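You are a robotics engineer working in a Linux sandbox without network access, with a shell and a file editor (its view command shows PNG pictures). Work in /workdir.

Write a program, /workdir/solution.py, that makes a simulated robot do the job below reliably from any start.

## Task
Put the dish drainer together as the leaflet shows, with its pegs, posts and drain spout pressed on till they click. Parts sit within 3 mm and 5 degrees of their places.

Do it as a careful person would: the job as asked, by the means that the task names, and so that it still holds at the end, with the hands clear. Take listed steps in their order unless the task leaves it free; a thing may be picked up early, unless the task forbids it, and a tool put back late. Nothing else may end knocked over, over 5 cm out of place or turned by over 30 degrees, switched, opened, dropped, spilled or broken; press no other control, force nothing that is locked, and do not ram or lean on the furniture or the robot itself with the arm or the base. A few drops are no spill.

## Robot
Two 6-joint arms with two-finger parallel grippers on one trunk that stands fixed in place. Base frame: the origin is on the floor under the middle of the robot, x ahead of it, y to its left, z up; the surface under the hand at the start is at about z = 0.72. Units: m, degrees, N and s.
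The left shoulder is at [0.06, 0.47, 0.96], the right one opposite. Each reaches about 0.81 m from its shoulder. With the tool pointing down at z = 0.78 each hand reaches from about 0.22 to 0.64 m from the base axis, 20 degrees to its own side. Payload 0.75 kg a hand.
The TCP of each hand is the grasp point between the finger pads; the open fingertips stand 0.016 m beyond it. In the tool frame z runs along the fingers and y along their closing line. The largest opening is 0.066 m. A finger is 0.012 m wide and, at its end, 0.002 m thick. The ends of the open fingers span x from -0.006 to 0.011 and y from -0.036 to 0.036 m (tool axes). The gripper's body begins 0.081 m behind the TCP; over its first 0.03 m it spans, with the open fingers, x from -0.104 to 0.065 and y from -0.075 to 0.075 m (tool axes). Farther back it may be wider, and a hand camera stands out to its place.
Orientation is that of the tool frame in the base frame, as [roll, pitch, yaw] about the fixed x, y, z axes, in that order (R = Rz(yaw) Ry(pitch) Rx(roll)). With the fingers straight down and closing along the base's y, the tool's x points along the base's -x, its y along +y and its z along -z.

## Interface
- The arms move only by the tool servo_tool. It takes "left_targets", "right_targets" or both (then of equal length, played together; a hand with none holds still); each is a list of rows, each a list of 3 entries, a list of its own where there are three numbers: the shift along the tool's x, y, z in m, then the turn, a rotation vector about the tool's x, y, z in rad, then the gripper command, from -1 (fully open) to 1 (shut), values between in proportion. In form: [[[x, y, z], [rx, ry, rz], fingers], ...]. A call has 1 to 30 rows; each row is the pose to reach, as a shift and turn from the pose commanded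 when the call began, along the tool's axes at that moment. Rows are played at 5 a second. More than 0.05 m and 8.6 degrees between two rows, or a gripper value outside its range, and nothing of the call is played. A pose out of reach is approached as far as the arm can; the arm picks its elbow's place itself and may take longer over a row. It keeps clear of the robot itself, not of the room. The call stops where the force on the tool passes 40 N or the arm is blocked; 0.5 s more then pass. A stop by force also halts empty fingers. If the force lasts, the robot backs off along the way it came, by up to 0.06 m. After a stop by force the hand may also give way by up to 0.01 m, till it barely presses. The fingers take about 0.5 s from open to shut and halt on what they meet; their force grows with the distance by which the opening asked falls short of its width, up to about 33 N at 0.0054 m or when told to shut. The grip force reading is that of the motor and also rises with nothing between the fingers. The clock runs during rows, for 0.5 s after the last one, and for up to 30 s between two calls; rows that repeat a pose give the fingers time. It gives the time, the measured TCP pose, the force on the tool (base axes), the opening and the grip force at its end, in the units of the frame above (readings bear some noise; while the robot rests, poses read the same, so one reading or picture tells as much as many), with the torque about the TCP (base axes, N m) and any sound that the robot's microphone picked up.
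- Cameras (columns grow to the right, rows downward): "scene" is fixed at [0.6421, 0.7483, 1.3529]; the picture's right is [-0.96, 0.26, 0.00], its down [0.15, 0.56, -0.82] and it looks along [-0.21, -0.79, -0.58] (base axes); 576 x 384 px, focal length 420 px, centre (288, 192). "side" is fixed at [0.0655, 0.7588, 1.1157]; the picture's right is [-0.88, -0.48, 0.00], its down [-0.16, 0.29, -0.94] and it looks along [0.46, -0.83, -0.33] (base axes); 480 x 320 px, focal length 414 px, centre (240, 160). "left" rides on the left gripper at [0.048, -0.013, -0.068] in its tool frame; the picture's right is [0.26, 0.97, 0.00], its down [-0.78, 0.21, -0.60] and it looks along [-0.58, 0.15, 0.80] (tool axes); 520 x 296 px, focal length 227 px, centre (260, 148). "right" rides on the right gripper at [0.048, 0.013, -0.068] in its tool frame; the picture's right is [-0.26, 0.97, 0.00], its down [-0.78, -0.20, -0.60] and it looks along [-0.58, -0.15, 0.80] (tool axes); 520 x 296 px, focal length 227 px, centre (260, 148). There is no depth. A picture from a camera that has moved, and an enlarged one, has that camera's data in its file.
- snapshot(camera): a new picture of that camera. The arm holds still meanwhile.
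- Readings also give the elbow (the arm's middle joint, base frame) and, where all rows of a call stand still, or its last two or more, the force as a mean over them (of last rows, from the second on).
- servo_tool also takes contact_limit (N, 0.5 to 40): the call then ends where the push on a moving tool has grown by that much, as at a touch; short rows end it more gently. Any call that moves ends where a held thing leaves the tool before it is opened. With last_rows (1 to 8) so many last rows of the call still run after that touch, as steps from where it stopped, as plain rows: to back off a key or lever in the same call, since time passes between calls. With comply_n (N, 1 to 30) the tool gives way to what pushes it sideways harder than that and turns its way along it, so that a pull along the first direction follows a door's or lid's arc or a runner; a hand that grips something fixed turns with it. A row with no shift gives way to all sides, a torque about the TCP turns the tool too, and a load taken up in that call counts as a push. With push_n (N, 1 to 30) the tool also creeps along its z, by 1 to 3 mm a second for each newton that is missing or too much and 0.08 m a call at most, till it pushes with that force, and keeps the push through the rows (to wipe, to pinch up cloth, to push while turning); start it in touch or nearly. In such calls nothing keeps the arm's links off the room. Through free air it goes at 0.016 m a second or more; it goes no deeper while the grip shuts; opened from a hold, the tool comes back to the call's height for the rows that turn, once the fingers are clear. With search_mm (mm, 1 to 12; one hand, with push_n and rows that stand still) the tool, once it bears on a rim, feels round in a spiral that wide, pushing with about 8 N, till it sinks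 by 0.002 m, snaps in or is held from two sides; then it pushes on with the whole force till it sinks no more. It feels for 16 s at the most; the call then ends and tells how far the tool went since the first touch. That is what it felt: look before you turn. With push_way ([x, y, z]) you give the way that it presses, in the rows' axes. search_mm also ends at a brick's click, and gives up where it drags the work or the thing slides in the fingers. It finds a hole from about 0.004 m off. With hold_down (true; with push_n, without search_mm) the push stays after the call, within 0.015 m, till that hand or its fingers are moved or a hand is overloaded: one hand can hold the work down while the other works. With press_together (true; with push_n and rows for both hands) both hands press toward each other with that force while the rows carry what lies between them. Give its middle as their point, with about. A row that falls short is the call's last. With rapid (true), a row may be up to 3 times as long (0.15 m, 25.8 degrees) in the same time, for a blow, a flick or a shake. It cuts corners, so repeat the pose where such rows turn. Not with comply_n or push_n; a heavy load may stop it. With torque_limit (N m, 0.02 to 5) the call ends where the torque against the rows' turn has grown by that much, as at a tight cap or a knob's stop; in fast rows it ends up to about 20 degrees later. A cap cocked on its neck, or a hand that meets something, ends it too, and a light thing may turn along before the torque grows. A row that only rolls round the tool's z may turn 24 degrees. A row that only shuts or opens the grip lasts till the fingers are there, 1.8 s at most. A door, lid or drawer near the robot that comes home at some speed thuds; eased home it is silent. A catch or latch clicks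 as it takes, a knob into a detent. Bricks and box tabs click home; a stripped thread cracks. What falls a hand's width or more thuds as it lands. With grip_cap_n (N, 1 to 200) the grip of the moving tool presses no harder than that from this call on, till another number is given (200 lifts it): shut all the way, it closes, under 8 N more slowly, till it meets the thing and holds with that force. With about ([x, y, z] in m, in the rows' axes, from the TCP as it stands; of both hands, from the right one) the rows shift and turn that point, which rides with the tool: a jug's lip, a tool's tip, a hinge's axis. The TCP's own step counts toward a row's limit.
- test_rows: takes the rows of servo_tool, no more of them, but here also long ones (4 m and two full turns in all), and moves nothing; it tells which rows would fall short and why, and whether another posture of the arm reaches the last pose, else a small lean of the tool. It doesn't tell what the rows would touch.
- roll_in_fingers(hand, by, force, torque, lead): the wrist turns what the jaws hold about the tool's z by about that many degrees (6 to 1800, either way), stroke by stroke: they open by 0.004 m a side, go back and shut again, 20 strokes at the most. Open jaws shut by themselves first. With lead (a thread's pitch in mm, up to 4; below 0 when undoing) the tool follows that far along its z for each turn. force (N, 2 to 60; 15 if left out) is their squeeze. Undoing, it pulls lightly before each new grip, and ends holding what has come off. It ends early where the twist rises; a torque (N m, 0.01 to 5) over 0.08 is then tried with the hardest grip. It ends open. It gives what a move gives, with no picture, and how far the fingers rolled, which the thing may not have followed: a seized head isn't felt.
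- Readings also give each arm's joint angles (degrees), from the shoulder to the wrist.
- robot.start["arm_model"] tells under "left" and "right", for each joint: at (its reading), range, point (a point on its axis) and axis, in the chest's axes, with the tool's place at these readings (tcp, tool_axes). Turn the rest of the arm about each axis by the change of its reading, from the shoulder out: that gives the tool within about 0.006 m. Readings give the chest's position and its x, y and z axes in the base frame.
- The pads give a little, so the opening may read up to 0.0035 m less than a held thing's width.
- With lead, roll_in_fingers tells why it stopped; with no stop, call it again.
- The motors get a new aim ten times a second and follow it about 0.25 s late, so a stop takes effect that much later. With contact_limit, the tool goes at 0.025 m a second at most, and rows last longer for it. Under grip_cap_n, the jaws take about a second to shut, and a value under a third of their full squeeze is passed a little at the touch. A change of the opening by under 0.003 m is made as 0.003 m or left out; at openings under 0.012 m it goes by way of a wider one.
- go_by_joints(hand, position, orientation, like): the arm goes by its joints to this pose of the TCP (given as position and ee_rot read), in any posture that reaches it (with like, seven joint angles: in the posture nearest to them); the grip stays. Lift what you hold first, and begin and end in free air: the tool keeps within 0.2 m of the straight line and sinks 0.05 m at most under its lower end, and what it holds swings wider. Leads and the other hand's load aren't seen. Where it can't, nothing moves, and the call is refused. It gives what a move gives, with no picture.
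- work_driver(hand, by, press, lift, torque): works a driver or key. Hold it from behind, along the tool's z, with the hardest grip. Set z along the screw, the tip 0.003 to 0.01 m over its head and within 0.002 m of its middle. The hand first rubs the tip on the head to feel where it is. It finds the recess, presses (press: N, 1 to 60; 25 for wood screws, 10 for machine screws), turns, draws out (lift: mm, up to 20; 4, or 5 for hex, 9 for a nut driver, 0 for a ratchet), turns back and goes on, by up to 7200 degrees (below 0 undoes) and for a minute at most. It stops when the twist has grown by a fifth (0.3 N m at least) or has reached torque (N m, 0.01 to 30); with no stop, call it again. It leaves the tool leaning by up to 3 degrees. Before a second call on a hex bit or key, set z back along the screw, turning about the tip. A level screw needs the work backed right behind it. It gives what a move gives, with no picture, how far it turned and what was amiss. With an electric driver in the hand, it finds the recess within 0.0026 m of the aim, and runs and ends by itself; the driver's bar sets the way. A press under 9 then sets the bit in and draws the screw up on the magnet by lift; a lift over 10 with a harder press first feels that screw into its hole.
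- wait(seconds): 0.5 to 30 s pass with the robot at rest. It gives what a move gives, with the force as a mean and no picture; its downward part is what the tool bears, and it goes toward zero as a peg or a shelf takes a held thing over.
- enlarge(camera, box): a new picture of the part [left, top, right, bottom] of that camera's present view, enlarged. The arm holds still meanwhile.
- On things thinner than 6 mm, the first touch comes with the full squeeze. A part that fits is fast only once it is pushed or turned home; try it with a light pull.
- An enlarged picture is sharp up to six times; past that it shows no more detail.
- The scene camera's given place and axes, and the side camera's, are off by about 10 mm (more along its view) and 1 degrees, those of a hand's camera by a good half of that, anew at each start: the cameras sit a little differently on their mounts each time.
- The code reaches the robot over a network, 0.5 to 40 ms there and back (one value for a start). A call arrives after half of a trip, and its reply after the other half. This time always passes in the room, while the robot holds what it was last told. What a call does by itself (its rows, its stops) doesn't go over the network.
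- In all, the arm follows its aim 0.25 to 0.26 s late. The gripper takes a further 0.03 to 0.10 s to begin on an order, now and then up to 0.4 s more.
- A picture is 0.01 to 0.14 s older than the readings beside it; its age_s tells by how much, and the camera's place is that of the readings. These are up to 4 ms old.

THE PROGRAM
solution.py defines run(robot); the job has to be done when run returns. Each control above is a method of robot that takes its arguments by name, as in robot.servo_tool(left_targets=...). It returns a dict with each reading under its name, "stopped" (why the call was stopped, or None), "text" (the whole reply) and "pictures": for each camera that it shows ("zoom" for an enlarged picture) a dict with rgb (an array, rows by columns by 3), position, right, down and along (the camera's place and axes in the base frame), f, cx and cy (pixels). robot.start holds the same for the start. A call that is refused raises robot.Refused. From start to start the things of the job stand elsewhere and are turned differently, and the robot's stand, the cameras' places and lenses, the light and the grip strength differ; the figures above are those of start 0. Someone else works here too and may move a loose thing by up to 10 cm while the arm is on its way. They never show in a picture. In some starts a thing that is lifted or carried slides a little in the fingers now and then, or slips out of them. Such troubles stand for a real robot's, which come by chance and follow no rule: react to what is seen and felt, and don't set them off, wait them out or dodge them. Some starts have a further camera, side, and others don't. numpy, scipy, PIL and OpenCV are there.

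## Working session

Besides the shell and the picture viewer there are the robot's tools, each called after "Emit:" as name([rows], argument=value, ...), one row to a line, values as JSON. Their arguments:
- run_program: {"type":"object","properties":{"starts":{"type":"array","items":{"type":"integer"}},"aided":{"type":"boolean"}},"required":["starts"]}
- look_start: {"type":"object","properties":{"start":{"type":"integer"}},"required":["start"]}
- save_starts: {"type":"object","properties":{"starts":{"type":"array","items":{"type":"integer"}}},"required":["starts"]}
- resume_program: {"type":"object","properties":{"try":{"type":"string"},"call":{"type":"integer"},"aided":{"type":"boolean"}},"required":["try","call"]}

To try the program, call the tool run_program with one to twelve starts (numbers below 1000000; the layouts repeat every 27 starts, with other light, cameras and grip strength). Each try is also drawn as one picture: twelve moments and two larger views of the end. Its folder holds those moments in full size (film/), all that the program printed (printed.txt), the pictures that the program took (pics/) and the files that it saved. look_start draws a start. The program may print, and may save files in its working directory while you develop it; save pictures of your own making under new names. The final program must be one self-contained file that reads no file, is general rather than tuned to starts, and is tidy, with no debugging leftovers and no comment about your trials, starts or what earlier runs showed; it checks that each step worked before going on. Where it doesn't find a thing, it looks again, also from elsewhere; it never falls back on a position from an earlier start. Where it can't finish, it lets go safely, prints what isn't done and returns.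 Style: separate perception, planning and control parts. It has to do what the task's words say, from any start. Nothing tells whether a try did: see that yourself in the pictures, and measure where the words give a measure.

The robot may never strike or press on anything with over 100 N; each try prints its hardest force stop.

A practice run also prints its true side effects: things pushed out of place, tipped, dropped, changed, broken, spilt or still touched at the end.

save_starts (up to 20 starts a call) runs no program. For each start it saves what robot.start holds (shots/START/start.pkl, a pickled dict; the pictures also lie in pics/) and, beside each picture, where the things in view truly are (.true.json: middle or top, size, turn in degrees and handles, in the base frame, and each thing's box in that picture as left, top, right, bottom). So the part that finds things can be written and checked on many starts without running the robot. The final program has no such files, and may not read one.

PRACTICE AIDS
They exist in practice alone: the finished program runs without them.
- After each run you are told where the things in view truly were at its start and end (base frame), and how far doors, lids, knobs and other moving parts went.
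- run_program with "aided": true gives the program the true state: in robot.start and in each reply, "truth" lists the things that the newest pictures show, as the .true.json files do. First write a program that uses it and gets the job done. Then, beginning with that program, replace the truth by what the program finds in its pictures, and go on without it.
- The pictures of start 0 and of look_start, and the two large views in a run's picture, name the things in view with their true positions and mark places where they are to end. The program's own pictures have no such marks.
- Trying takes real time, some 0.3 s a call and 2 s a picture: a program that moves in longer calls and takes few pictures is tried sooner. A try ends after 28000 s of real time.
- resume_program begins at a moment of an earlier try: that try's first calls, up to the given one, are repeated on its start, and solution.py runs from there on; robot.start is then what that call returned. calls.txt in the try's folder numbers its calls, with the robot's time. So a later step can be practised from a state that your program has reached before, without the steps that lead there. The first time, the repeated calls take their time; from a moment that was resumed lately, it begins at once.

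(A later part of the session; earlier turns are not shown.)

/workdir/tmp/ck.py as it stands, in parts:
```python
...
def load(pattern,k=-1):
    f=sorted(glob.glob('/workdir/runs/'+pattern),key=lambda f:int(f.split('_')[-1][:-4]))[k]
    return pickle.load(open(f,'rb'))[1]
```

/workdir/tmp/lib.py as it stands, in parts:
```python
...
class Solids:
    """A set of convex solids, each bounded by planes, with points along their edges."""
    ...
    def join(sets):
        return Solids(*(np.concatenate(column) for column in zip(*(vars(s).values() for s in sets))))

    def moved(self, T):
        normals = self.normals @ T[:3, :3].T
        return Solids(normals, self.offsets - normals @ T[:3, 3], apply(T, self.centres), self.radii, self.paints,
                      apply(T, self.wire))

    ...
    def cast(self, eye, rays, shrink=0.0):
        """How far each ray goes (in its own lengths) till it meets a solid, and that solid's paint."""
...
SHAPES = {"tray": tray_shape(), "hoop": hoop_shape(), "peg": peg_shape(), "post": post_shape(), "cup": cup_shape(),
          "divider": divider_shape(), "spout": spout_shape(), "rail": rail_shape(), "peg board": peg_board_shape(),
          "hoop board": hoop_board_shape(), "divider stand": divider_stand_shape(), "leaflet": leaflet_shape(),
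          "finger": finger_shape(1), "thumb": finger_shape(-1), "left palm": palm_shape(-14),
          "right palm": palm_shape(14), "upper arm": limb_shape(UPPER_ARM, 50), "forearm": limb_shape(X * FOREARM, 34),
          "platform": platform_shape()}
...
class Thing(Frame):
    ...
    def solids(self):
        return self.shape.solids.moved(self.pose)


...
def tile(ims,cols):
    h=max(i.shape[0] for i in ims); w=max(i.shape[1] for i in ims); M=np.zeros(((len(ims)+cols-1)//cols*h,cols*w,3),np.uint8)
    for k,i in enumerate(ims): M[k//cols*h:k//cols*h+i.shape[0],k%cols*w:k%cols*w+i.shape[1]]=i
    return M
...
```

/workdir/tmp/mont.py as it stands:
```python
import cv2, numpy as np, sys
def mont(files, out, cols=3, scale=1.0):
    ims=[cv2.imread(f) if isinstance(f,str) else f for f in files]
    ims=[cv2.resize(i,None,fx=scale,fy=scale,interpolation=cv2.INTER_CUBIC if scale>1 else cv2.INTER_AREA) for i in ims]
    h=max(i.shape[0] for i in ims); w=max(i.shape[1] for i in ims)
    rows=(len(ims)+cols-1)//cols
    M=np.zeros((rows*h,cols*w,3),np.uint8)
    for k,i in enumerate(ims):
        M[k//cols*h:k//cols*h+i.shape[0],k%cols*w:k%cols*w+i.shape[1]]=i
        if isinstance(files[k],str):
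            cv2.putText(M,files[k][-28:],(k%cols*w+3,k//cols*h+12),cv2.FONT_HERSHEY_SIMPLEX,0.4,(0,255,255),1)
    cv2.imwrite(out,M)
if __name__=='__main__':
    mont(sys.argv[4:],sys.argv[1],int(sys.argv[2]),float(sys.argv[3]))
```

```bash
cd /workdir; ls runs/031_start132/miss* runs/031_start130/miss* | head -40; python3 tmp/mont.py tmp/m.png 1 1 runs/031_start132/miss226_*spout*.jpg runs/031_start130/miss198_*spout.jpg; awk '/===== spout/{f=1} f' runs/031_start132/log.txt | grep -v " aim \| peck \| sink " | sed -n 38,130p | cut -c1-170
```

```text
runs/031_start130/miss198_1_spout.jpg
runs/031_start130/miss199_2_spout.jpg
runs/031_start130/miss199_3_spout.jpg
runs/031_start130/miss210_4_spout.jpg
runs/031_start130/miss211_5_tray.jpg
runs/031_start130/miss213_6_spout.jpg
runs/031_start132/miss002_1_leaflet.jpg
runs/031_start132/miss002_2_dividerstand.jpg
runs/031_start132/miss002_3_rail.jpg
runs/031_start132/miss002_4_spout.jpg
runs/031_start132/miss003_5_spout.jpg
runs/031_start132/miss004_6_leaflet.jpg
runs/031_start132/miss004_7_rail.jpg
runs/031_start132/miss005_8_rail.jpg
runs/031_start132/miss142_9_cup.jpg
runs/031_start132/miss226_10_spout.jpg
runs/031_start132/miss318_11_spout.jpg
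runs/031_start132/miss331_12_spout.jpg
runs/031_start132/miss332_13_tray.jpg
runs/031_start132/miss335_14_spout.jpg
runs/031_start132/miss335_15_spout.jpg
runs/031_start132/miss335_16_spout.jpg
runs/031_start132/miss386_17_spout.jpg
runs/031_start132/miss387_18_tray.jpg
runs/031_start132/miss389_19_tray.jpg
runs/031_start132/miss389_20_tray.jpg
runs/031_start132/miss389_21_spout.jpg
runs/031_start132/miss389_22_spout.jpg
runs/031_start132/miss389_23_spout.jpg
runs/031_start132/miss390_24_spout.jpg
runs/031_start132/miss390_25_spout.jpg
runs/031_start132/miss390_26_spout.jpg
runs/031_start132/miss390_27_spout.jpg
runs/031_start132/miss391_28_spout.jpg
runs/031_start132/miss391_29_spout.jpg
runs/031_start132/miss392_30_tray.jpg
runs/031_start132/miss392_31_tray.jpg
runs/031_start132/miss393_32_tray.jpg
runs/031_start132/miss394_33_tray.jpg
runs/031_start132/miss394_34_tray.jpg
[1339s L236] press 26.0 0.4 [-1.9 20.6  5.4] G 33.1 w 15.0 F [  3. -23.  -3.] off [-0.01 -0.33  0.01] [ 0.17  0.2  -0.31] sup 0.70 truth-est [-1.81  4.86 -2.08] tilt 90 y
[1341s L237] press 29.5 2.2 [-2.9 24.1  6.6] G 33.2 w 15.4 F [  4. -24.  -4.] off [ 0.03 -0.46 -0.08] [ 0.15  0.23 -0.31] sup 0.71 truth-est [-2.11  4.7  -2.22] tilt 90 y
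[1343s L238] press 33.0 6.1 [-3.9 29.5  5.2] G 32.8 w 15.0 F [ -0. -29.  -5.] off [ 0.15 -0.56 -0.28] [ 0.01  0.33 -0.13] sup 0.71 truth-est [-2.14  4.75 -2.33] tilt 90 y
[1344s L239] press 36.5 6.5 [-1.  26.4  5.1] G 32.6 w 15.0 F [ -4. -36.   2.] off [ 0.14 -1.01 -0.1 ] [-0.14  0.02 -0.32] sup 0.70 truth-est [-2.74  4.81 -2.6 ] tilt 90 y
[1364s L241] DONE spout [0.51 0.9  0.18] [0.41 0.52 0.43] truth-est [-2.89  4.68 -2.39] tilt 90 yaw 179.0
[1364s L244] follow hoop [0.11, 0.66] True
[1386s L249] sunk G 32.7 w 10.9 F [ 0. -1.  0.] off [ 0.09  0.48 -0.1 ] [ 4.43 -0.24 -0.02] sup 0.66 truth-est [-3.35  7.37 -1.93] tilt 5 yaw 89.0
[1394s L250] follow hoop [0.08, 0.7] True
[1394s L250] NOT YET hoop [-0.07 -1.01 -0.01] [-5.23 -0.01  0.05] truth-est [-3.17  6.75 -1.97] tilt 5 yaw 89.0
[1412s L255] sunk G 33.2 w 10.9 F [ 3. -5.  1.] off [ 0.16 -1.24 -0.05] [-4.87 -0.28 -0.14] sup 0.70 truth-est [-3.07  7.2  -1.88] tilt 4 yaw 89.0
[1421s L256] NOT YET hoop [-0.07 -1.07  0.05] [-5.28  0.03  0.08] truth-est [-3.12  6.67 -1.94] tilt 5 yaw 89.0
[1428s L260] follow hoop [0.64, 0.68] True
[1434s L261] sunk G 33.3 w 10.9 F [-7.  7. -1.] off [ 0.14 -1.12  1.18] [-5.17  0.06 -0.04] sup 0.66 truth-est [-2.67  6.65 -2.03] tilt 5 yaw 89.0
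[1443s L262] DONE hoop [-0.5  -0.5  -0.17] [-0.62  0.08 -0.12] truth-est [-2.35  7.53 -1.88] tilt 1 yaw 89.0
[1443s L264] follow hoop [0.1, 0.68] True
[1472s L268] sunk G 32.7 w 10.9 F [4. 3. 0.] off [-0.28  1.24  0.07] [ 4.93  0.28 -0.06] sup 0.66 truth-est [-2.35  7.49 -1.97] tilt 5 yaw 89.0
[1480s L269] NOT YET hoop [ 0.05  0.29 -0.09] [ 3.33  0.09 -0.17] truth-est [-2.15  6.86 -1.92] tilt 3 yaw 89.0
[1500s L276] sunk G 32.7 w 10.5 F [-5. -7. -2.] off [0.5  0.26 2.03] [ 2.83 -0.12 -0.13] sup 0.68 truth-est [-1.93  7.19 -2.06] tilt 3 yaw 89.0
[1508s L277] follow hoop [0.51, 0.74] True
[1508s L277] NOT YET hoop [-0.23  1.33  0.02] [ 5.29  0.13 -0.07] truth-est [-2.49  7.24 -1.92] tilt 5 yaw 89.0
[1508s L279] follow divider [0.45, 0.5] True
[1529s L283] sunk G 33.0 w 10.9 F [-5. -4.  0.] off [-0.42  1.2   0.12] [5.22 0.36 0.07] sup 0.68 truth-est [-2.6   6.84 -1.97] tilt 5 yaw 89.0
[1537s L284] NOT YET hoop [ 0.17  0.44 -0.07] [ 3.61  0.12 -0.14] truth-est [-2.17  6.4  -1.88] tilt 4 yaw 89.0
[1554s L291] sunk G 32.9 w 10.5 F [-4. -5. -0.] off [ 0.36  0.62 -0.07] [ 3.45  0.01 -0.03] sup 0.70 truth-est [-2.09  6.7  -1.85] tilt 4 yaw 89.0
[1562s L292] DONE hoop [-0.33  0.39 -0.12] [2.28 0.07 0.06] truth-est [-2.67  7.4  -1.86] tilt 2 yaw 89.0
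[1577s L295] follow cup [0.52, 0.59] True
[1587s L298] sunk G 33.4 w 10.9 F [2. 1. 6.] off [ 0.11 -0.65  0.81] [-0.02  0.44 -0.13] sup 0.55 truth-est [-2.1   7.13 -1.56] tilt 1 yaw -91.0
[1594s L299] DONE divider [ 0.03 -0.66  0.75] [-0.59  0.4  -0.11] truth-est [-1.2   7.62 -1.51] tilt 0 yaw -91.0
[1615s L306] sunk G 33.2 w 6.6 F [ 5. -3.  3.] off [-0.07 -0.11  0.35] [-0.01  0.08 -0.09] sup 0.73 truth-est [-3.32  6.9  -1.93] tilt 0 yaw -73.0
[1616s L307] press 8.5 0.0 [ 3.3  3.8 -0.8] G 33.2 w 6.6 F [ 9. -5.  8.] off [-0.14 -0.45  0.38] [-0.1   0.09  0.05] sup 0.74 truth-est [-3.43  7.2  -1.94] tilt 0 yaw -73
[1617s L308] press 12.0 0.0 [ 3.9  2.7 -0.9] G 33.1 w 6.6 F [ 3. -2. 12.] off [-0.3  -0.44  0.41] [-0.15  0.01  0.12] sup 0.72 truth-est [-3.35  7.14 -1.96] tilt 0 yaw -7
[1618s L309] press 15.5 0.2 [ 2.7  2.2 -0.3] G 32.8 w 6.6 F [ 4. -1. 16.] off [-0.32 -0.37  0.48] [-0.07  0.08  0.12] sup 0.75 truth-est [-3.43  7.11 -2.03] tilt 0 yaw -7
[1619s L310] press 19.0 0.4 [-2.4 -1.9 -1.2] G 33.1 w 6.6 F [ 8. -5. 20.] off [-0.33 -0.42  0.65] [-0.09  0.02  0.23] sup 0.75 truth-est [-3.39  7.1  -2.2 ] tilt 0 yaw -7
[1620s L311] press 22.5 0.6 [-6.8 -4.1 -1. ] G 33.0 w 6.6 F [-1. -0. 22.] off [-0.35 -0.42  0.68] [-0.16  0.02  0.04] sup 0.73 truth-est [-3.3   7.1  -2.23] tilt 0 yaw -7
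[1621s L312] press 26.0 1.9 [-5.8 -3.8 -1.3] G 32.9 w 6.6 F [ 8. -5. 24.] off [-0.34 -0.24  0.45] [-0.15  0.02 -0.13] sup 0.78 truth-est [-3.27  6.84 -2.  ] tilt 0 yaw -7
[1622s L313] press 29.5 2.6 [-5.9 -4.5 -1.2] G 33.3 w 6.6 F [ 2. -1. 29.] off [-0.22 -0.34  0.39] [-0.17  0.02 -0.13] sup 0.77 truth-est [-3.49  6.92 -1.95] tilt 0 yaw -7
[1623s L314] press 33.0 2.7 [-5.  -3.5 -2.1] G 33.1 w 6.6 F [ 9. -7. 34.] off [-0.27 -0.29  0.38] [-0.07  0.06 -0.13] sup 0.72 truth-est [-3.51  6.98 -1.94] tilt 0 yaw -7
[1631s L315] DONE post [-0.68  0.81  0.33] [-0.05 -0.01  0.14] truth-est [-3.86  7.69 -1.78] tilt 0 yaw -73.0
[1631s L317] follow spout [0.34, 0.32] False
[1631s L317] scan [ 0.4  -0.19  0.75] [ 0.11 65.  ] {'anyhow': True}
[1643s L318] FOUND spout 0.74(le.76 ri.77 si.79 c0.90) [ 395 -186  745] yaw 179 up 0.00 6s
[1660s L321] sunk G 32.6 w 15.0 F [ 0. -0.  0.] off [ 0.21 -0.12 -0.03] [-0.01  0.06 -0.62] sup 0.70 truth-est [-2.19  5.62 -1.48] tilt 90 yaw 179.0
[1683s L323] press 8.5 -0.1 [-2.4  6.4  1.2] G 32.7 w 15.0 F [ -6. -11.   4.] off [ 0.35 -0.12 -0.03] [-0.31 -0.01  0.11] sup 0.72 truth-est [-2.6   5.38 -2.41] tilt 90 y
[1685s L324] press 12.0 -0.0 [-0.4  8.4 -0.5] G 33.2 w 15.0 F [ -8. -17.   6.] off [ 0.35 -0.18  0.01] [-0.36  0.04 -0.01] sup 0.72 truth-est [-2.6   5.33 -2.45] tilt 90 
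[1687s L325] press 15.5 -0.1 [ 0.4  8.6 -0.1] G 32.7 w 15.0 F [ -5. -16.   6.] off [ 0.37 -0.16  0.03] [-0.33  0.04 -0.08] sup 0.72 truth-est [-2.64  4.9  -2.46] tilt 90 
[1688s L326] press 19.0 -0.1 [ 2.2 10.   0.8] G 32.7 w 15.0 F [ -4. -21.   6.] off [ 0.37 -0.39 -0.03] [-0.44  0.01 -0.06] sup 0.71 truth-est [-2.82  5.04 -2.58] tilt 90 
[1690s L327] press 22.5 -0.1 [-3.8 22.9  1.8] G 32.9 w 15.0 F [ -9. -28.   5.] off [ 0.36 -0.41 -0.02] [-0.48  0.09 -0.24] sup 0.70 truth-est [-2.8   4.89 -2.59] tilt 90 
[1692s L328] press 26.0 -0.0 [-0.9 19.8  1.1] G 33.2 w 15.0 F [ -9. -31.   5.] off [ 0.39 -0.37 -0.01] [-0.44  0.05 -0.31] sup 0.70 truth-est [-2.75  4.74 -2.59] tilt 90 
[1694s L329] press 29.5 0.2 [ 0.1 26.8  0. ] G 32.8 w 15.0 F [ -8. -32.   3.] off [ 0.43 -0.35  0.  ] [-0.44  0.11 -0.52] sup 0.70 truth-est [-2.86  5.43 -1.63] tilt 90 y
[1695s L330] follow spout [0.71, 0.74] True
[1695s L330] press 33.0 1.0 [ 0.5 23.8  1.3] G 33.3 w 15.0 F [ -5. -32.  -3.] off [ 0.53 -0.66 -0.38] [-0.44 -0.03 -0.61] sup 0.71 truth-est [-2.02  4.65 -1.87] tilt 90 y
   TEXT ['stops so far: 1', 'stopped in row 1 (right hand): the arm was blocked; the commanded pose is now the measured one']
Letting go of the spout in its seat: stopped in row 1 (right hand): the arm was blocked; the commanded pose is now the measured one
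   TEXT ['stops so far: 1']
   TEXT ['stops so far: 2, the hardest at 40 N', 'stopped in row 3 (left hand): the force on the tool passed its limit at 40 N (the readings are from after the stop); the
[1706s L330] follow spout [0.0, 0.0] False
Trying again: the spout isn't where it was
   TEXT ['stops so far: 2, the hardest at 40 N']
[1709s L331] follow tray [0.07, 0.09] False
[1709s L333] follow rail [0.14, 0.39] True
[1709s L333] scan [ 0.45 -0.    0.75] [ 0.11 65.  ] {'anyhow': True}
[1718s L334] FOUND tray 0.70(le.72 ri.67 sc.66 si.72 c0.74) [468  22 746] yaw -1 up 1.00 13s
[1718s L334] no spout 0.05 0.00 0.11  6s
[1718s L334] no spout 0.00 0.00 0.00  2s
[1718s L334] no spout 0.00 0.00 0.00  2s
[1718s L334] scan [ 0.4  -0.18  0.75] [ 0.11 65.  ] {'anyhow': True}
[1738s L335] FOUND spout 0.71(le.80 ri.69 sc.58 si.76 c0.87) [ 421 -158  746] yaw 179 up -0.00 4s
[1753s L338] follow hoop [0.7, 0.8] True
[1760s L339] sunk G 32.7 w 10.5 F [-9. 11.  1.] off [-0.26 -0.84  1.38] [-0.31  1.13  0.05] sup 0.70 truth-est [-3.45  5.46 -1.35] tilt 2 yaw 90.0
[1768s L340] DONE hoop [-0.19 -0.12 -0.14] [-0.14  0.31 -0.1 ] truth-est [-3.09  4.97 -1.82] tilt 0 yaw 90.0
[1786s L346] sunk G 32.9 w 10.5 F [ 6. -6.  4.] off [-0.19  0.83  0.03] [5.03 0.19 0.01] sup 0.72 truth-est [-3.47  5.49 -1.75] tilt 5 yaw 90.0
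[1795s L347] DONE hoop [-0.29  0.03 -0.16] [-0.14  0.2  -0.09] truth-est [-3.55  4.89 -1.74] tilt 0 yaw 90.0
[1815s L353] sunk G 33.1 w 4.9 F [-0.  1.  1.] off [-0.03  0.73  0.1 ] [ 4.84 -0.17  0.01] sup 0.68 truth-est [-3.86  5.48 -1.9 ] tilt 5 yaw 90.0
[1823s L354] NOT YET hoop [-0.28  0.85  0.06] [4.8  0.13 0.05] truth-est [-3.87  4.58 -1.87] tilt 5 yaw 90.0
[1840s L361] sunk G 32.7 w 4.9 F [ 2. -2.  0.] off [-0.29  0.74  0.07] [4.86 0.14 0.02] sup 0.66 truth-est [-3.84  4.74 -1.93] tilt 5 yaw 90.0
[1848s L362] DONE hoop [-0.52  0.15 -0.05] [ 2.14  0.23 -0.09] truth-est [-3.95  5.26 -1.94] tilt 2 yaw 90.0
[1848s L365] follow hoop [0.11, 0.69] True
[1870s L370] sunk G 32.8 w 10.9 F [ 3. -4.  2.] off [-0.07  0.72 -0.05] [4.42 0.01 0.01] sup 0.72 truth-est [-3.85  4.94 -1.79] tilt 5 yaw 90.0
[1878s L371] DONE hoop [-0.22 -0.14 -0.11] [1.64 0.   0.15] truth-est [-3.98  5.35 -1.84] tilt 2 yaw 90.0
[1892s L376] sunk G 33.4 w 15.0 F [-8. -5.  4.] off [ 0.47 -1.02 -0.05] [-0.59  0.05  0.08] sup 0.69 truth-est [-3.13  4.27 -3.05] tilt 90 yaw 180.0
[1909s L378] press 8.5 0.0 [-5.1  7.   8.7] G 33.5 w 15.0 F [  2. -10.  -0.] off [ 0.39 -0.39 -0.02] [-0.38  0.03 -0.2 ] sup 0.70 truth-est [-2.35  5.01 -2.61] tilt 90 ya
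[1911s L379] press 12.0 -0.0 [-0.6  5.5  5.8] G 33.1 w 15.0 F [-12. -19.   6.] off [ 0.36 -0.36  0.01] [-0.41  0.16 -0.42] sup 0.70 truth-est [-2.38  5.08 -2.6 ] tilt 90 
[1913s L380] press 15.5 0.0 [-1.   8.1  8.2] G 32.9 w 15.0 F [ -4. -17.   1.] off [ 0.34 -0.29  0.03] [-0.37  0.19 -0.45] sup 0.70 truth-est [-2.39  5.14 -2.56] tilt 90 y
[1915s L381] press 19.0 0.0 [ 0.  11.7  6.8] G 33.5 w 15.0 F [ -2. -19.   0.] off [ 0.44 -0.33  0.  ] [-0.36  0.22 -0.41] sup 0.69 truth-est [-2.72  4.8  -1.68] tilt 90 y
[1916s L382] press 22.5 0.1 [-4.5 20.5  4.7] G 33.0 w 15.0 F [ -7. -25.   0.] off [ 0.46 -0.32  0.04] [-0.39  0.24 -0.52] sup 0.70 truth-est [-2.87  4.85 -1.68] tilt 90 y
[1918s L383] press 26.0 0.1 [-1.4 20.3  7.4] G 32.9 w 15.0 F [ -8. -29.  -2.] off [ 0.53 -0.45 -0.03] [-0.48  0.22 -0.62] sup 0.66 truth-est [-3.13  4.71 -1.79] tilt 90 y
[1920s L384] press 29.5 1.4 [-2.3 23.5  6.4] G 32.8 w 15.0 F [  4. -25.  -2.] off [ 1.   -0.33 -0.37] [-0.32  0.41 -0.62] sup 0.66 truth-est [-2.75  4.78 -2.16] tilt 90 y
[1922s L385] follow spout [0.51, 0.69] True
[1922s L385] press 33.0 6.9 [-3.1 26.4  6.1] G 32.8 w 15.0 F [  0. -26.  -4.] off [ 0.49 -0.45 -0.18] [-0.25  0.32 -0.32] sup 0.73 truth-est [-3.02  4.88 -1.88] tilt 90 y
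   TEXT ['stops so far: 3, the hardest at 40 N', 'stopped in row 1 (right hand): the arm was blocked; the commanded pose is now the measured one']
Letting go of the spout in its seat: stopped in row 1 (right hand): the arm was blocked; the commanded pose is now the measured one
   TEXT ['stops so far: 3, the hardest at 40 N']
[1933s L385] follow spout [0.01, 0.0] False
```

View /workdir/tmp/m.png

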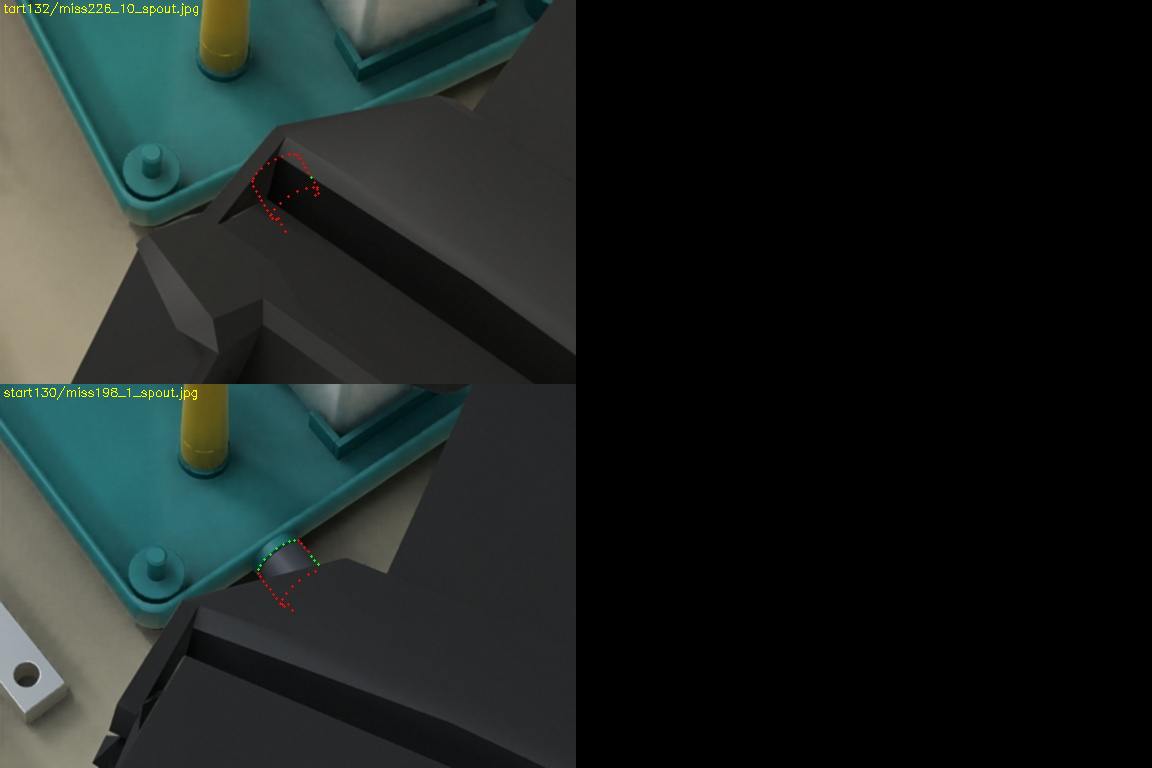

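```bash
cd /workdir; cat src/f_vision.py; grep -n "def finger" -A32 src/d_models.py; grep -n "def palm" -A22 src/d_models.py
```

```text
# =============================================================================
# Perception, 2: matching the edges of the models with those in the pictures.
# =============================================================================

DIM = 58  # Below this brightness a pixel may be black, whatever its hue.
GLOSS = 6  # For so many pixels from its edge a glossy thing may mirror its surroundings.


def paint_of(rgb):
    red, green, blue = np.moveaxis(np.log(rgb + 4), -1, 0)
    redness, yellowness = red - green, green - blue
    warmth = redness + yellowness
    return np.select([redness < -0.36, (redness > 0.46) & (warmth > 0.93), (warmth > 0.8) & (yellowness > 2.6 * redness),
                      warmth > 0.45, rgb.max(-1) < DIM], [TEAL, ORANGE, YELLOW, WOOD, BLACK], BLANK)


# How well the paint of a model (row) goes with the paint that a pixel seems to have (column).
LIKENESS = np.array([
    # blank teal yellow orange wood white metal grey black
    [1.0, 0.0, 0.1, 0.1, 0.4, 0, 0, 0, 0.3],
    [0.0, 1.0, 0.0, 0.0, 0.0, 0, 0, 0, 0.2],
    [0.0, 0.0, 1.0, 0.3, 0.3, 0, 0, 0, 0.0],
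    [0.0, 0.0, 0.3, 1.0, 0.3, 0, 0, 0, 0.0],
    [0.3, 0.0, 0.3, 0.5, 1.0, 0, 0, 0, 0.3],
    [1.0, 0.0, 0.0, 0.0, 0.3, 0, 0, 0, 0.1],
    [1.0, 0.3, 0.1, 0.1, 0.5, 0, 0, 0, 0.7],
    [0.8, 0.0, 0.0, 0.0, 0.1, 0, 0, 0, 1.0],
    [0.5, 0.0, 0.0, 0.0, 0.0, 0, 0, 0, 1.0],
    [1.0, 0.2, 0.1, 0.1, 0.1, 0, 0, 0, 0.1]])
STRESS_HUE = (2 * np.eye(3) - 1 / 3).astype(np.float32)
DARK = np.isin(np.arange(10), (GREY, BLACK)).astype(int)


class Picture:
    def __init__(self, shot, name, camera):
        self.name, self.camera, self.f = name, camera, shot["f"]
        self.centre = np.array([shot["cx"], shot["cy"]]) - 0.5
        self.size = np.array(shot["rgb"].shape[1::-1])
        self.rgb = cv2.GaussianBlur(shot["rgb"].astype(np.float32), (0, 0), 0.7)

    @property
    def eye(self):
        return self.camera.pose[:3, 3]

    def project(self, points):
        """The pixels and depths of points."""
        local = apply(inv(self.camera.pose), points)
        return local[..., :2] / np.maximum(local[..., 2:], MM) * self.f + self.centre, local[..., 2]

    def rays(self, pixels):
        return np.c_[(pixels - self.centre) / self.f, np.ones(len(pixels))] @ self.camera.pose[:3, :3].T

    def holds(self, pixels, margin):
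        return np.all((pixels > margin) & (pixels < self.size - 1 - margin), -1)

    def sample(self, pixels):
        return cv2.remap(self.rgb, pixels.astype(np.float32), None, cv2.INTER_LINEAR, borderMode=cv2.BORDER_REPLICATE)


class Match:
    """A thing's visible edge points in one picture, each with the steps in colour found across it."""
    MODEL_ERROR = spread(0.08, 0.05)

    def __init__(self, belief, picture, thing, solids, narrowing):
        self.picture, self.thing, self.count = picture, thing, 0
        T, camera, eye = thing.pose, picture.camera.pose, picture.eye
        points = apply(T, thing.shape.contour(apply(inv(T), eye)))
        pixels, depth = picture.project(points)
        across = np.cross(unit(points - eye), thing.shape.tangents @ T[:3, :3].T) @ camera[:3, :3]
        seen = np.nonzero((depth > 0.02) & picture.holds(pixels, 3) & (np.linalg.norm(across, axis=1) > 0.2))[0]
        if len(seen) >= 6:
            seen = seen[solids.cast(eye, points[seen] - eye, 0.3 * MM)[0] > 1]
        if len(seen) < 6:
            return
        points, pixels, across, scale = points[seen], pixels[seen], unit(across[seen, :2]), picture.f / depth[seen]
        slope = np.c_[across, -np.sum(across * (pixels - picture.centre), 1) / picture.f] @ camera[:3, :3].T
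        rows = np.c_[slope, np.cross(points, slope)] * scale[:, None]
        self.effect = belief.effect(thing) - belief.effect(picture.camera)
        doubt = np.sqrt(np.sum(rows @ (self.effect @ belief.cov @ self.effect.T) * rows, 1).clip(0))
        sharp = np.hypot(0.7, 0.15 * MM * scale)
        width = np.maximum(doubt * narrowing, sharp)
        aside = across * np.maximum(2, 0.8 * MM * scale)[:, None]
        sides = np.array([solids.cast(eye, picture.rays(pixels + s * aside))[1] for s in (-1, 1)])
        use = (sides[0] != sides[1]) | ((width < 1.5 * MM * scale) & (sides[0] != BLACK))
        if use.sum() < 6:
            return
        self.count, self.indices, self.pixels = use.sum(), seen[use], pixels[use]
        self.rows, self.doubt, self.sharp = rows[use], doubt[use], sharp[use]
        error = twists(pose(points[use].mean(0))) * self.MODEL_ERROR
        self.error = error @ error.T
        self.find_steps(across[use], sides[:, use], width[use])

    def find_steps(self, across, sides, width):
        reach = int(np.clip(2.5 * width.max(), 3, 70))
        offsets = np.arange(-reach - GLOSS, reach + GLOSS + 1.0)
        grid = self.pixels[:, None] + offsets[:, None] * across[:, None]
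        along = across[:, None, ::-1] * (1, -1)
        profile = sum(self.picture.sample(grid + k * along) for k in (-2.4, -1.2, 0, 1.2, 2.4)) / 5

        def at(values, offset):
            return values[:, GLOSS + offset:][:, :2 * reach + 1]

        change = 2 * np.linalg.norm(np.gradient(profile, axis=1) @ STRESS_HUE, axis=2)
        before, here, after = at(change, -1), at(change, 0), at(change, 1)
        level, paint = profile.max(2), paint_of(profile)
        contrast = here / (at(level, 0) + 25)
        strength = np.clip((contrast - 0.035) / 0.15, 0, 1) * (here > before) * (here >= after)
        strength *= self.picture.holds(at(grid, 0), 1)
        for side, sign in zip(sides[..., None], (-1, 1)):
            likeness = np.maximum(LIKENESS[side, paint], LIKENESS[side, BLACK] * (level < DIM))
            strength *= np.maximum(at(likeness, 2 * sign), 0.7 * at(likeness, GLOSS * sign))
        strength[(DARK[sides[1]] - DARK[sides[0]])[:, None] * (at(level, 2) - at(level, -2)) > 0] *= 0.2
        blocked = (level < DIM * np.where(paint == BLANK, 1.5, 1)).all(1) & ~DARK[sides].any(0)
        self.worth = np.where(sides[0] != sides[1], 1, 0.3) * ~blocked
        places = offsets[GLOSS:-GLOSS] + np.clip((before - after) / np.minimum(before - 2 * here + after, -1e-6) / 2, -0.5, 0.5)
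        best = np.argsort(-strength * (1 + contrast) * np.exp(-(places / width[:, None]) ** 2 / 8), 1)[:, :3]
        self.places, self.strength = np.take_along_axis(places, best, 1), np.take_along_axis(strength, best, 1)

    def evidence(self, step, narrowing):
        """The information matrix and vector, with each point drawn to the steps that lie near it."""
        width = np.maximum(self.doubt * narrowing, self.sharp)
        miss = self.places - (self.rows @ (self.effect @ step))[:, None]
        pull = self.strength * np.exp(-0.5 * (miss / width[:, None]) ** 2)
        self.weights = pull.sum(1) / (pull.sum(1) + 0.15)
        weighted = self.rows.T * self.weights / (2 * width) ** 2
        matrix, vector = weighted @ self.rows, weighted @ ((pull * self.places).sum(1) / (pull.sum(1) + 1e-12))
        limit = self.effect.T @ np.linalg.inv(np.eye(6) + matrix @ self.error)
        return limit @ matrix @ self.effect, limit @ vector


NARROWINGS = ((1, 0.8, 0.6, 0.5), (0.4, 0.3, 0.22, 0.16), (0.12, 0.08, 0.05, 0.03), (0, 0, 0))
LEAST_SUPPORT = 0.3


def fit(belief, pictures, things, scenery, trust=1.0):
    """Corrects the belief till the things' edges lie on those in the pictures. Gives the final matches.
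    With little trust, the belief stays open to better pictures."""
    size = len(belief.cov)
    moved = np.zeros(size)
    for stage in NARROWINGS:
        solids = solids_of(scenery)
        matches = [Match(belief, picture, thing, solids, stage[0]) for picture in pictures for thing in things]
        matches = [match for match in matches if match.count]
        step = np.zeros(size)
        for narrowing in stage:
            matrix, vector = np.zeros((size, size)), np.zeros(size)
            for match in matches:
                more = match.evidence(step, narrowing)
                if narrowing or match.weights.mean() > LEAST_SUPPORT:
                    matrix += more[0]
                    vector += more[1]
            step = np.linalg.solve(np.eye(size) + belief.cov @ matrix, belief.cov @ vector - moved)
        belief.correct(step)
        moved += step
    cov = np.linalg.solve(np.eye(size) + trust * belief.cov @ matrix, belief.cov)
    belief.cov = (cov + cov.T) / 2
    return matches


def support(matches, things):
    """How far the pictures bear the things out, from 0 to about 0.8; None where they hardly show them."""
    counts = np.array([(0, 0)] + [(match.weights @ match.worth, match.worth.sum()) for match in matches if match.thing in things])
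    borne, shown = (counts / (counts[:, 1:] + 25)).sum(0)
    return borne / shown if shown > 0.5 else None


def coverage(matches, thing):
    """Of the edge points that a thing turns to the cameras, the share that some picture bears out."""
    own = [match for match in matches if match.thing is thing]
    borne = {k for match in own for k in match.indices[match.weights > 0.4]}
    turned = np.any([thing.shape.shows(apply(inv(thing.pose), match.picture.eye)) for match in own], 0)
    return len(borne) / max(turned.sum(), 1)
165:def finger_shape(side):
166-    """In the tool's axes, with the pad at y = 0."""
167-    def section(back):
168-        return np.array([(x, side * y, 15.55 - back) for x in (-1.26 - 0.355 * back, 8.6 + 0.203 * back)
169-                         for y in (0.1 * back, min(2.1 + 0.436 * back, 27))])
170-    s = Shape(BLACK)
171-    tip = section(0)
172-    for start, end in zip(tip, section(28)):
173-        s.line(start, end, 10)
174-    for i, j, n in ((0, 2, 4), (1, 3, 4), (0, 1, 1), (2, 3, 1)):
175-        s.line(tip[i], tip[j], n)
176-    s.solid(np.r_[tip, section(57)])
177-    s.block((-27, side * 5.7, -41.5), (24, side * 29, -75))
178-    return s.done()
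179-
180-
181-def palm_shape(camera_y):
182-    s = Shape(BLACK)
183-    s.block((-22, -76, -73), (22, 76, -97))
184-    s.block((-40, -45, -92), (40, 45, -98))
185-    s.block((42, camera_y - 11, -68), (66, camera_y + 11, -90))
186-    s.solid([(x, y, z) for y in (-25, 25) for x, z in ((-100, -95), (-112, -120), (-72, -140), (-28, -132), (-28, -110))])
187-    s.rod((0, 0, -97), (0, 0, -225), 35)
188-    return s.done()
189-
190-
191-def limb_shape(end, radius):
192-    s = Shape(BLACK)
193-    for k in range(3):
194-        s.rod(end / MM * k / 3, end / MM * (k + 1) / 3, radius)
195-    return s.done()
196-
197-
181:def palm_shape(camera_y):
182-    s = Shape(BLACK)
183-    s.block((-22, -76, -73), (22, 76, -97))
184-    s.block((-40, -45, -92), (40, 45, -98))
185-    s.block((42, camera_y - 11, -68), (66, camera_y + 11, -90))
186-    s.solid([(x, y, z) for y in (-25, 25) for x, z in ((-100, -95), (-112, -120), (-72, -140), (-28, -132), (-28, -110))])
187-    s.rod((0, 0, -97), (0, 0, -225), 35)
188-    return s.done()
189-
190-
191-def limb_shape(end, radius):
192-    s = Shape(BLACK)
193-    for k in range(3):
194-        s.rod(end / MM * k / 3, end / MM * (k + 1) / 3, radius)
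195-    return s.done()
196-
197-
198-SHAPES = {"tray": tray_shape(), "hoop": hoop_shape(), "peg": peg_shape(), "post": post_shape(), "cup": cup_shape(),
199-          "divider": divider_shape(), "spout": spout_shape(), "rail": rail_shape(), "peg board": peg_board_shape(),
200-          "hoop board": hoop_board_shape(), "divider stand": divider_stand_shape(), "leaflet": leaflet_shape(),
201-          "finger": finger_shape(1), "thumb": finger_shape(-1), "left palm": palm_shape(-14),
202-          "right palm": palm_shape(14), "upper arm": limb_shape(UPPER_ARM, 50), "forearm": limb_shape(X * FOREARM, 34),
203-          "platform": platform_shape()}
```

```bash
cd /workdir; cat src/c_shape.py; cat tmp/ck.py tmp/ed.py tmp/an.sh
```

```text
# =============================================================================
# Shapes: convex solids (what hides and what collides) and edges (what shows).
# =============================================================================

BLANK, TEAL, YELLOW, ORANGE, WOOD, WHITE, METAL, GREY, BLACK, PAPER = range(10)
FACES = 12


class Solids:
    """A set of convex solids, each bounded by planes, with points along their edges."""

    def __init__(self, normals, offsets, centres, radii, paints, wire):
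        self.normals, self.offsets, self.centres = normals, offsets, centres
        self.radii, self.paints, self.wire = radii, paints, wire

    @staticmethod
    def hull(corners, paint):
        planes = ConvexHull(corners).equations
        planes = planes[~np.tril(planes[:, :3] @ planes[:, :3].T > 1 - 1e-7, -1).any(1)]
        on_plane = (np.abs(corners @ planes[:, :3].T + planes[:, 3]) < 1e-7).astype(int)
        wire = [np.linspace(corners[i], corners[j], int(norm(corners[i] - corners[j]) / (5 * MM)) + 2)[1:-1]
                for i, j in zip(*np.nonzero(np.tril(on_plane @ on_plane.T, -1) >= 2))]
        planes = np.resize(planes, (1, FACES, 4))
        centre = corners.mean(0, keepdims=True)
        return Solids(planes[..., :3], planes[..., 3], centre, np.linalg.norm(corners - centre, axis=1).max()[None],
                      np.array([paint]), np.vstack([corners] + wire))

    @staticmethod
    def join(sets):
        return Solids(*(np.concatenate(column) for column in zip(*(vars(s).values() for s in sets))))

    def moved(self, T):
        normals = self.normals @ T[:3, :3].T
        return Solids(normals, self.offsets - normals @ T[:3, 3], apply(T, self.centres), self.radii, self.paints,
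                      apply(T, self.wire))

    def near(self, point, radius):
        """Only what lies within a radius of a point."""
        keep = np.linalg.norm(self.centres - point, axis=1) < self.radii + radius
        return Solids(self.normals[keep], self.offsets[keep], self.centres[keep], self.radii[keep], self.paints[keep],
                      self.wire[cdist([point], self.wire)[0] < radius])

    def cast(self, eye, rays, shrink=0.0):
        """How far each ray goes (in its own lengths) till it meets a solid, and that solid's paint."""
        depth, paint = np.full(len(rays), np.inf), np.full(len(rays), BLANK)
        centres = self.centres - eye
        tangent = np.sum(centres ** 2, 1) - self.radii ** 2
        m, n = np.nonzero(centres @ unit(rays).T > np.where(tangent > 0, np.sqrt(np.abs(tangent)), -np.inf)[:, None])
        slope = np.einsum("kfi,ki->kf", self.normals[m], rays[n]) + 1e-12
        crossing = -(self.normals @ eye + self.offsets + shrink)[m] / slope
        enter, leave = np.where(slope < 0, crossing, -np.inf).max(1), np.where(slope > 0, crossing, np.inf).min(1)
        hits = np.nonzero((enter > 0) & (enter < leave))[0]
        hits = hits[np.argsort(-enter[hits])]
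        depth[n[hits]], paint[n[hits]] = enter[hits], self.paints[m[hits]]
        return depth, paint

    def distance(self, points, limit):
        """The least distance of the points from the solids (below 0: inside), up to a limit."""
        m, n = np.nonzero(cdist(self.centres, points) < self.radii[:, None] + limit)
        return (np.einsum("kfi,ki->kf", self.normals[m], points[n]) + self.offsets[m]).max(1).min(initial=limit)

    def gap(self, other, limit):
        middle = self.centres.mean(0)
        other = other.near(middle, np.linalg.norm(self.wire - middle, axis=1).max() + limit)
        return min(self.distance(other.wire, limit), other.distance(self.wire, limit))


class Shape:
    """A model built in millimetres. Edges with a radius are the outlines of round bars."""

    def __init__(self, paint):
        self.paint, self._edges, self._solids = paint, [], []

    def edge(self, points, tangents, radius):
        n = len(points)
        for side in (1, -1) if np.any(radius) else (1,):
            self._edges.append(np.c_[points * MM, np.broadcast_to(unit(tangents), (n, 3)),
                                     np.broadcast_to(side * radius, n) * MM, np.full(n, self.paint)])

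    def line(self, a, b, n, radius=0.0, end_radius=None):
        share = (np.arange(n) + 0.5) / max(n, 1)
        way = np.subtract(b, a)
        self.edge(a + share[:, None] * way, way, radius + ((end_radius or radius) - radius) * share)

    def arc(self, centre, u, v, size, n, radius=0.0, span=2 * math.pi):
        angle = (np.arange(n)[:, None] + 0.5) / n * span
        self.edge(centre + size * (np.cos(angle) * u + np.sin(angle) * v),
                  np.cos(angle) * v - np.sin(angle) * u, radius)

    def ring(self, centre, size, n, axis=Z):
        self.arc(centre, *turn_onto(Z, axis).T[:2], size, n)

    def outline(self, half_x, half_y, z, corner, counts, radius=0.0):
        """A level rectangle with round corners."""
        for s in (1, -1):
            self.line((corner - half_x, s * half_y, z), (half_x - corner, s * half_y, z), counts[0], radius)
            self.line((s * half_x, corner - half_y, z), (s * half_x, half_y - corner, z), counts[1], radius)
            for t in (1, -1):
                centre = (s * (half_x - corner), t * (half_y - corner), z)
                self.arc(centre, s * X, t * Y, corner, counts[2], radius, math.pi / 2)

    def solid(self, corners):
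        self._solids.append(Solids.hull(np.array(corners, float) * MM, self.paint))

    def rod(self, a, b, radius, n=0, end_radius=None):
        self.line(a, b, n, radius, end_radius)
        angle = np.arange(FACES - 2) * 2 * math.pi / (FACES - 2)
        circle = np.c_[np.cos(angle), np.sin(angle)] @ turn_onto(Z, np.subtract(b, a)).T[:2]
        self.solid(np.r_[a + radius * circle, b + (end_radius or radius) * circle])

    def stud(self, x, y, foot, top, radius, n=3):
        self.rod((x, y, foot), (x, y, top), radius, n)
        self.ring((x, y, top), radius - 0.25, int(8 + 0.8 * radius))

    def block(self, a, b, counts=(0, 0, 0)):
        corners = np.array(list(itertools.product(*zip(a, b))), float)
        self.solid(corners)
        for axis, n in enumerate(counts):
            for start in corners[corners[:, axis] == a[axis]]:
                self.line(start, start + np.eye(3)[axis] * (b[axis] - a[axis]), n)

    def include(self, shape, T):
        self._edges.append(np.c_[apply(T, shape.points), shape.tangents @ T[:3, :3].T, shape.radii, shape.paints])
        self._solids.append(shape.solids.moved(T))

    def done(self):
        edges = np.vstack(self._edges)
        self.points, self.tangents, self.radii, self.paints = edges[:, :3], edges[:, 3:6], edges[:, 6:7], edges[:, 7]
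        self.solids = Solids.join(self._solids)
        self.middle = (self.solids.wire.min(0) + self.solids.wire.max(0)) / 2
        self.length_axis = np.ptp(self.solids.wire, axis=0).argmax()
        return self

    def contour(self, eye):
        """The edge points as they show from an eye."""
        out = eye - self.points
        out -= self.tangents * np.sum(out * self.tangents, 1, keepdims=True)
        sine = np.minimum(np.abs(self.radii) / (np.linalg.norm(out, axis=1, keepdims=True) + 1e-9), 1)
        aside = np.cross(self.tangents, unit(out))
        return self.points + np.abs(self.radii) * sine * unit(out) + self.radii * np.sqrt(1 - sine ** 2) * aside

    def shows(self, eye):
        """Which of the edge points the shape doesn't itself hide from an eye."""
        return self.solids.cast(eye, self.contour(eye) - eye, 0.3 * MM)[0] > 1
from lib import *
import lib,sys,glob
sys.modules['<run_path>']=lib
def load(pattern,k=-1):
    f=sorted(glob.glob('/workdir/runs/'+pattern),key=lambda f:int(f.split('_')[-1][:-4]))[k]
    return pickle.load(open(f,'rb'))[1]
def sub(path,*pairs):
    path='/workdir/'+(path if '/' in path else 'src/'+path+'.py'); s=open(path).read()
    for a,b in zip(pairs[::2],pairs[1::2]):
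        if isinstance(a,tuple):
            i=s.index(a[0]); j=s.index(a[1],i+1) if a[1] else len(s); s=s[:i]+b+s[j:]
        else:
            assert s.count(a)==1,(s.count(a),a); s=s.replace(a,b)
    open(path,'w').write(s)
#!/bin/bash
# anomalies of a batch: an.sh 025
for d in /workdir/runs/$1_*; do echo "## $d  G $(grep -m1 -o ' G [0-9.]*' $d/log.txt) clicks $(grep -c 'heard: snap' $d/log.txt)"; /workdir/tmp/lg.sh $d ${2:-130} | grep -v "WAIT\|FOUND\|=====\|\] DONE\|heard: snap'\]\|\[0.[5-9][0-9]*, 0.[5-9][0-9]*\] True" | head -${3:-25}; done
```

```bash
cd /workdir/tmp; cat > fm.py <<'E'
from lib import *
import sys,glob
def mask(p,scen,step=2):
    rgb=cv2.imdecode(p['rgb'],1); h,w=rgb.shape[:2]
    px=np.mgrid[0:h:step,0:w:step][::-1].reshape(2,-1).T
    rays=np.c_[(px-(p['cx']-.5,p['cy']-.5))/p['f'],np.ones(len(px))]@p['pose'][:3,:3].T
    sol=Solids.join([SHAPES[k].solids.moved(T) for k,T in scen if k in('finger','thumb','left palm','right palm','forearm','upper arm')])
    d=sol.cast(p['pose'][:3,3],rays)[0]
    m=cv2.resize(np.isfinite(d).reshape((h+step-1)//step,-1).astype(np.uint8),(w,h),interpolation=0)
    im=np.clip(rgb[:,:,::-1]*1.5,0,255).astype(np.uint8).copy()
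    cv2.drawContours(im,cv2.findContours(m,1,1)[0],-1,(0,0,255),1)
    return im
if __name__=='__main__':
    ims=[]
    for f in sorted(glob.glob('../runs/031_start13[02]/look*.pkl'))[::int(sys.argv[1])]:
        ps,scen=pickle.load(open(f,'rb'))
        for p in ps:
            if p['f']<290: ims.append(mask(p,scen))
        if len(ims)>=12: break
    cv2.imwrite('m.png',tile(ims[:12],3))
E
python3 fm.py 17
```

```text
(no output)
```

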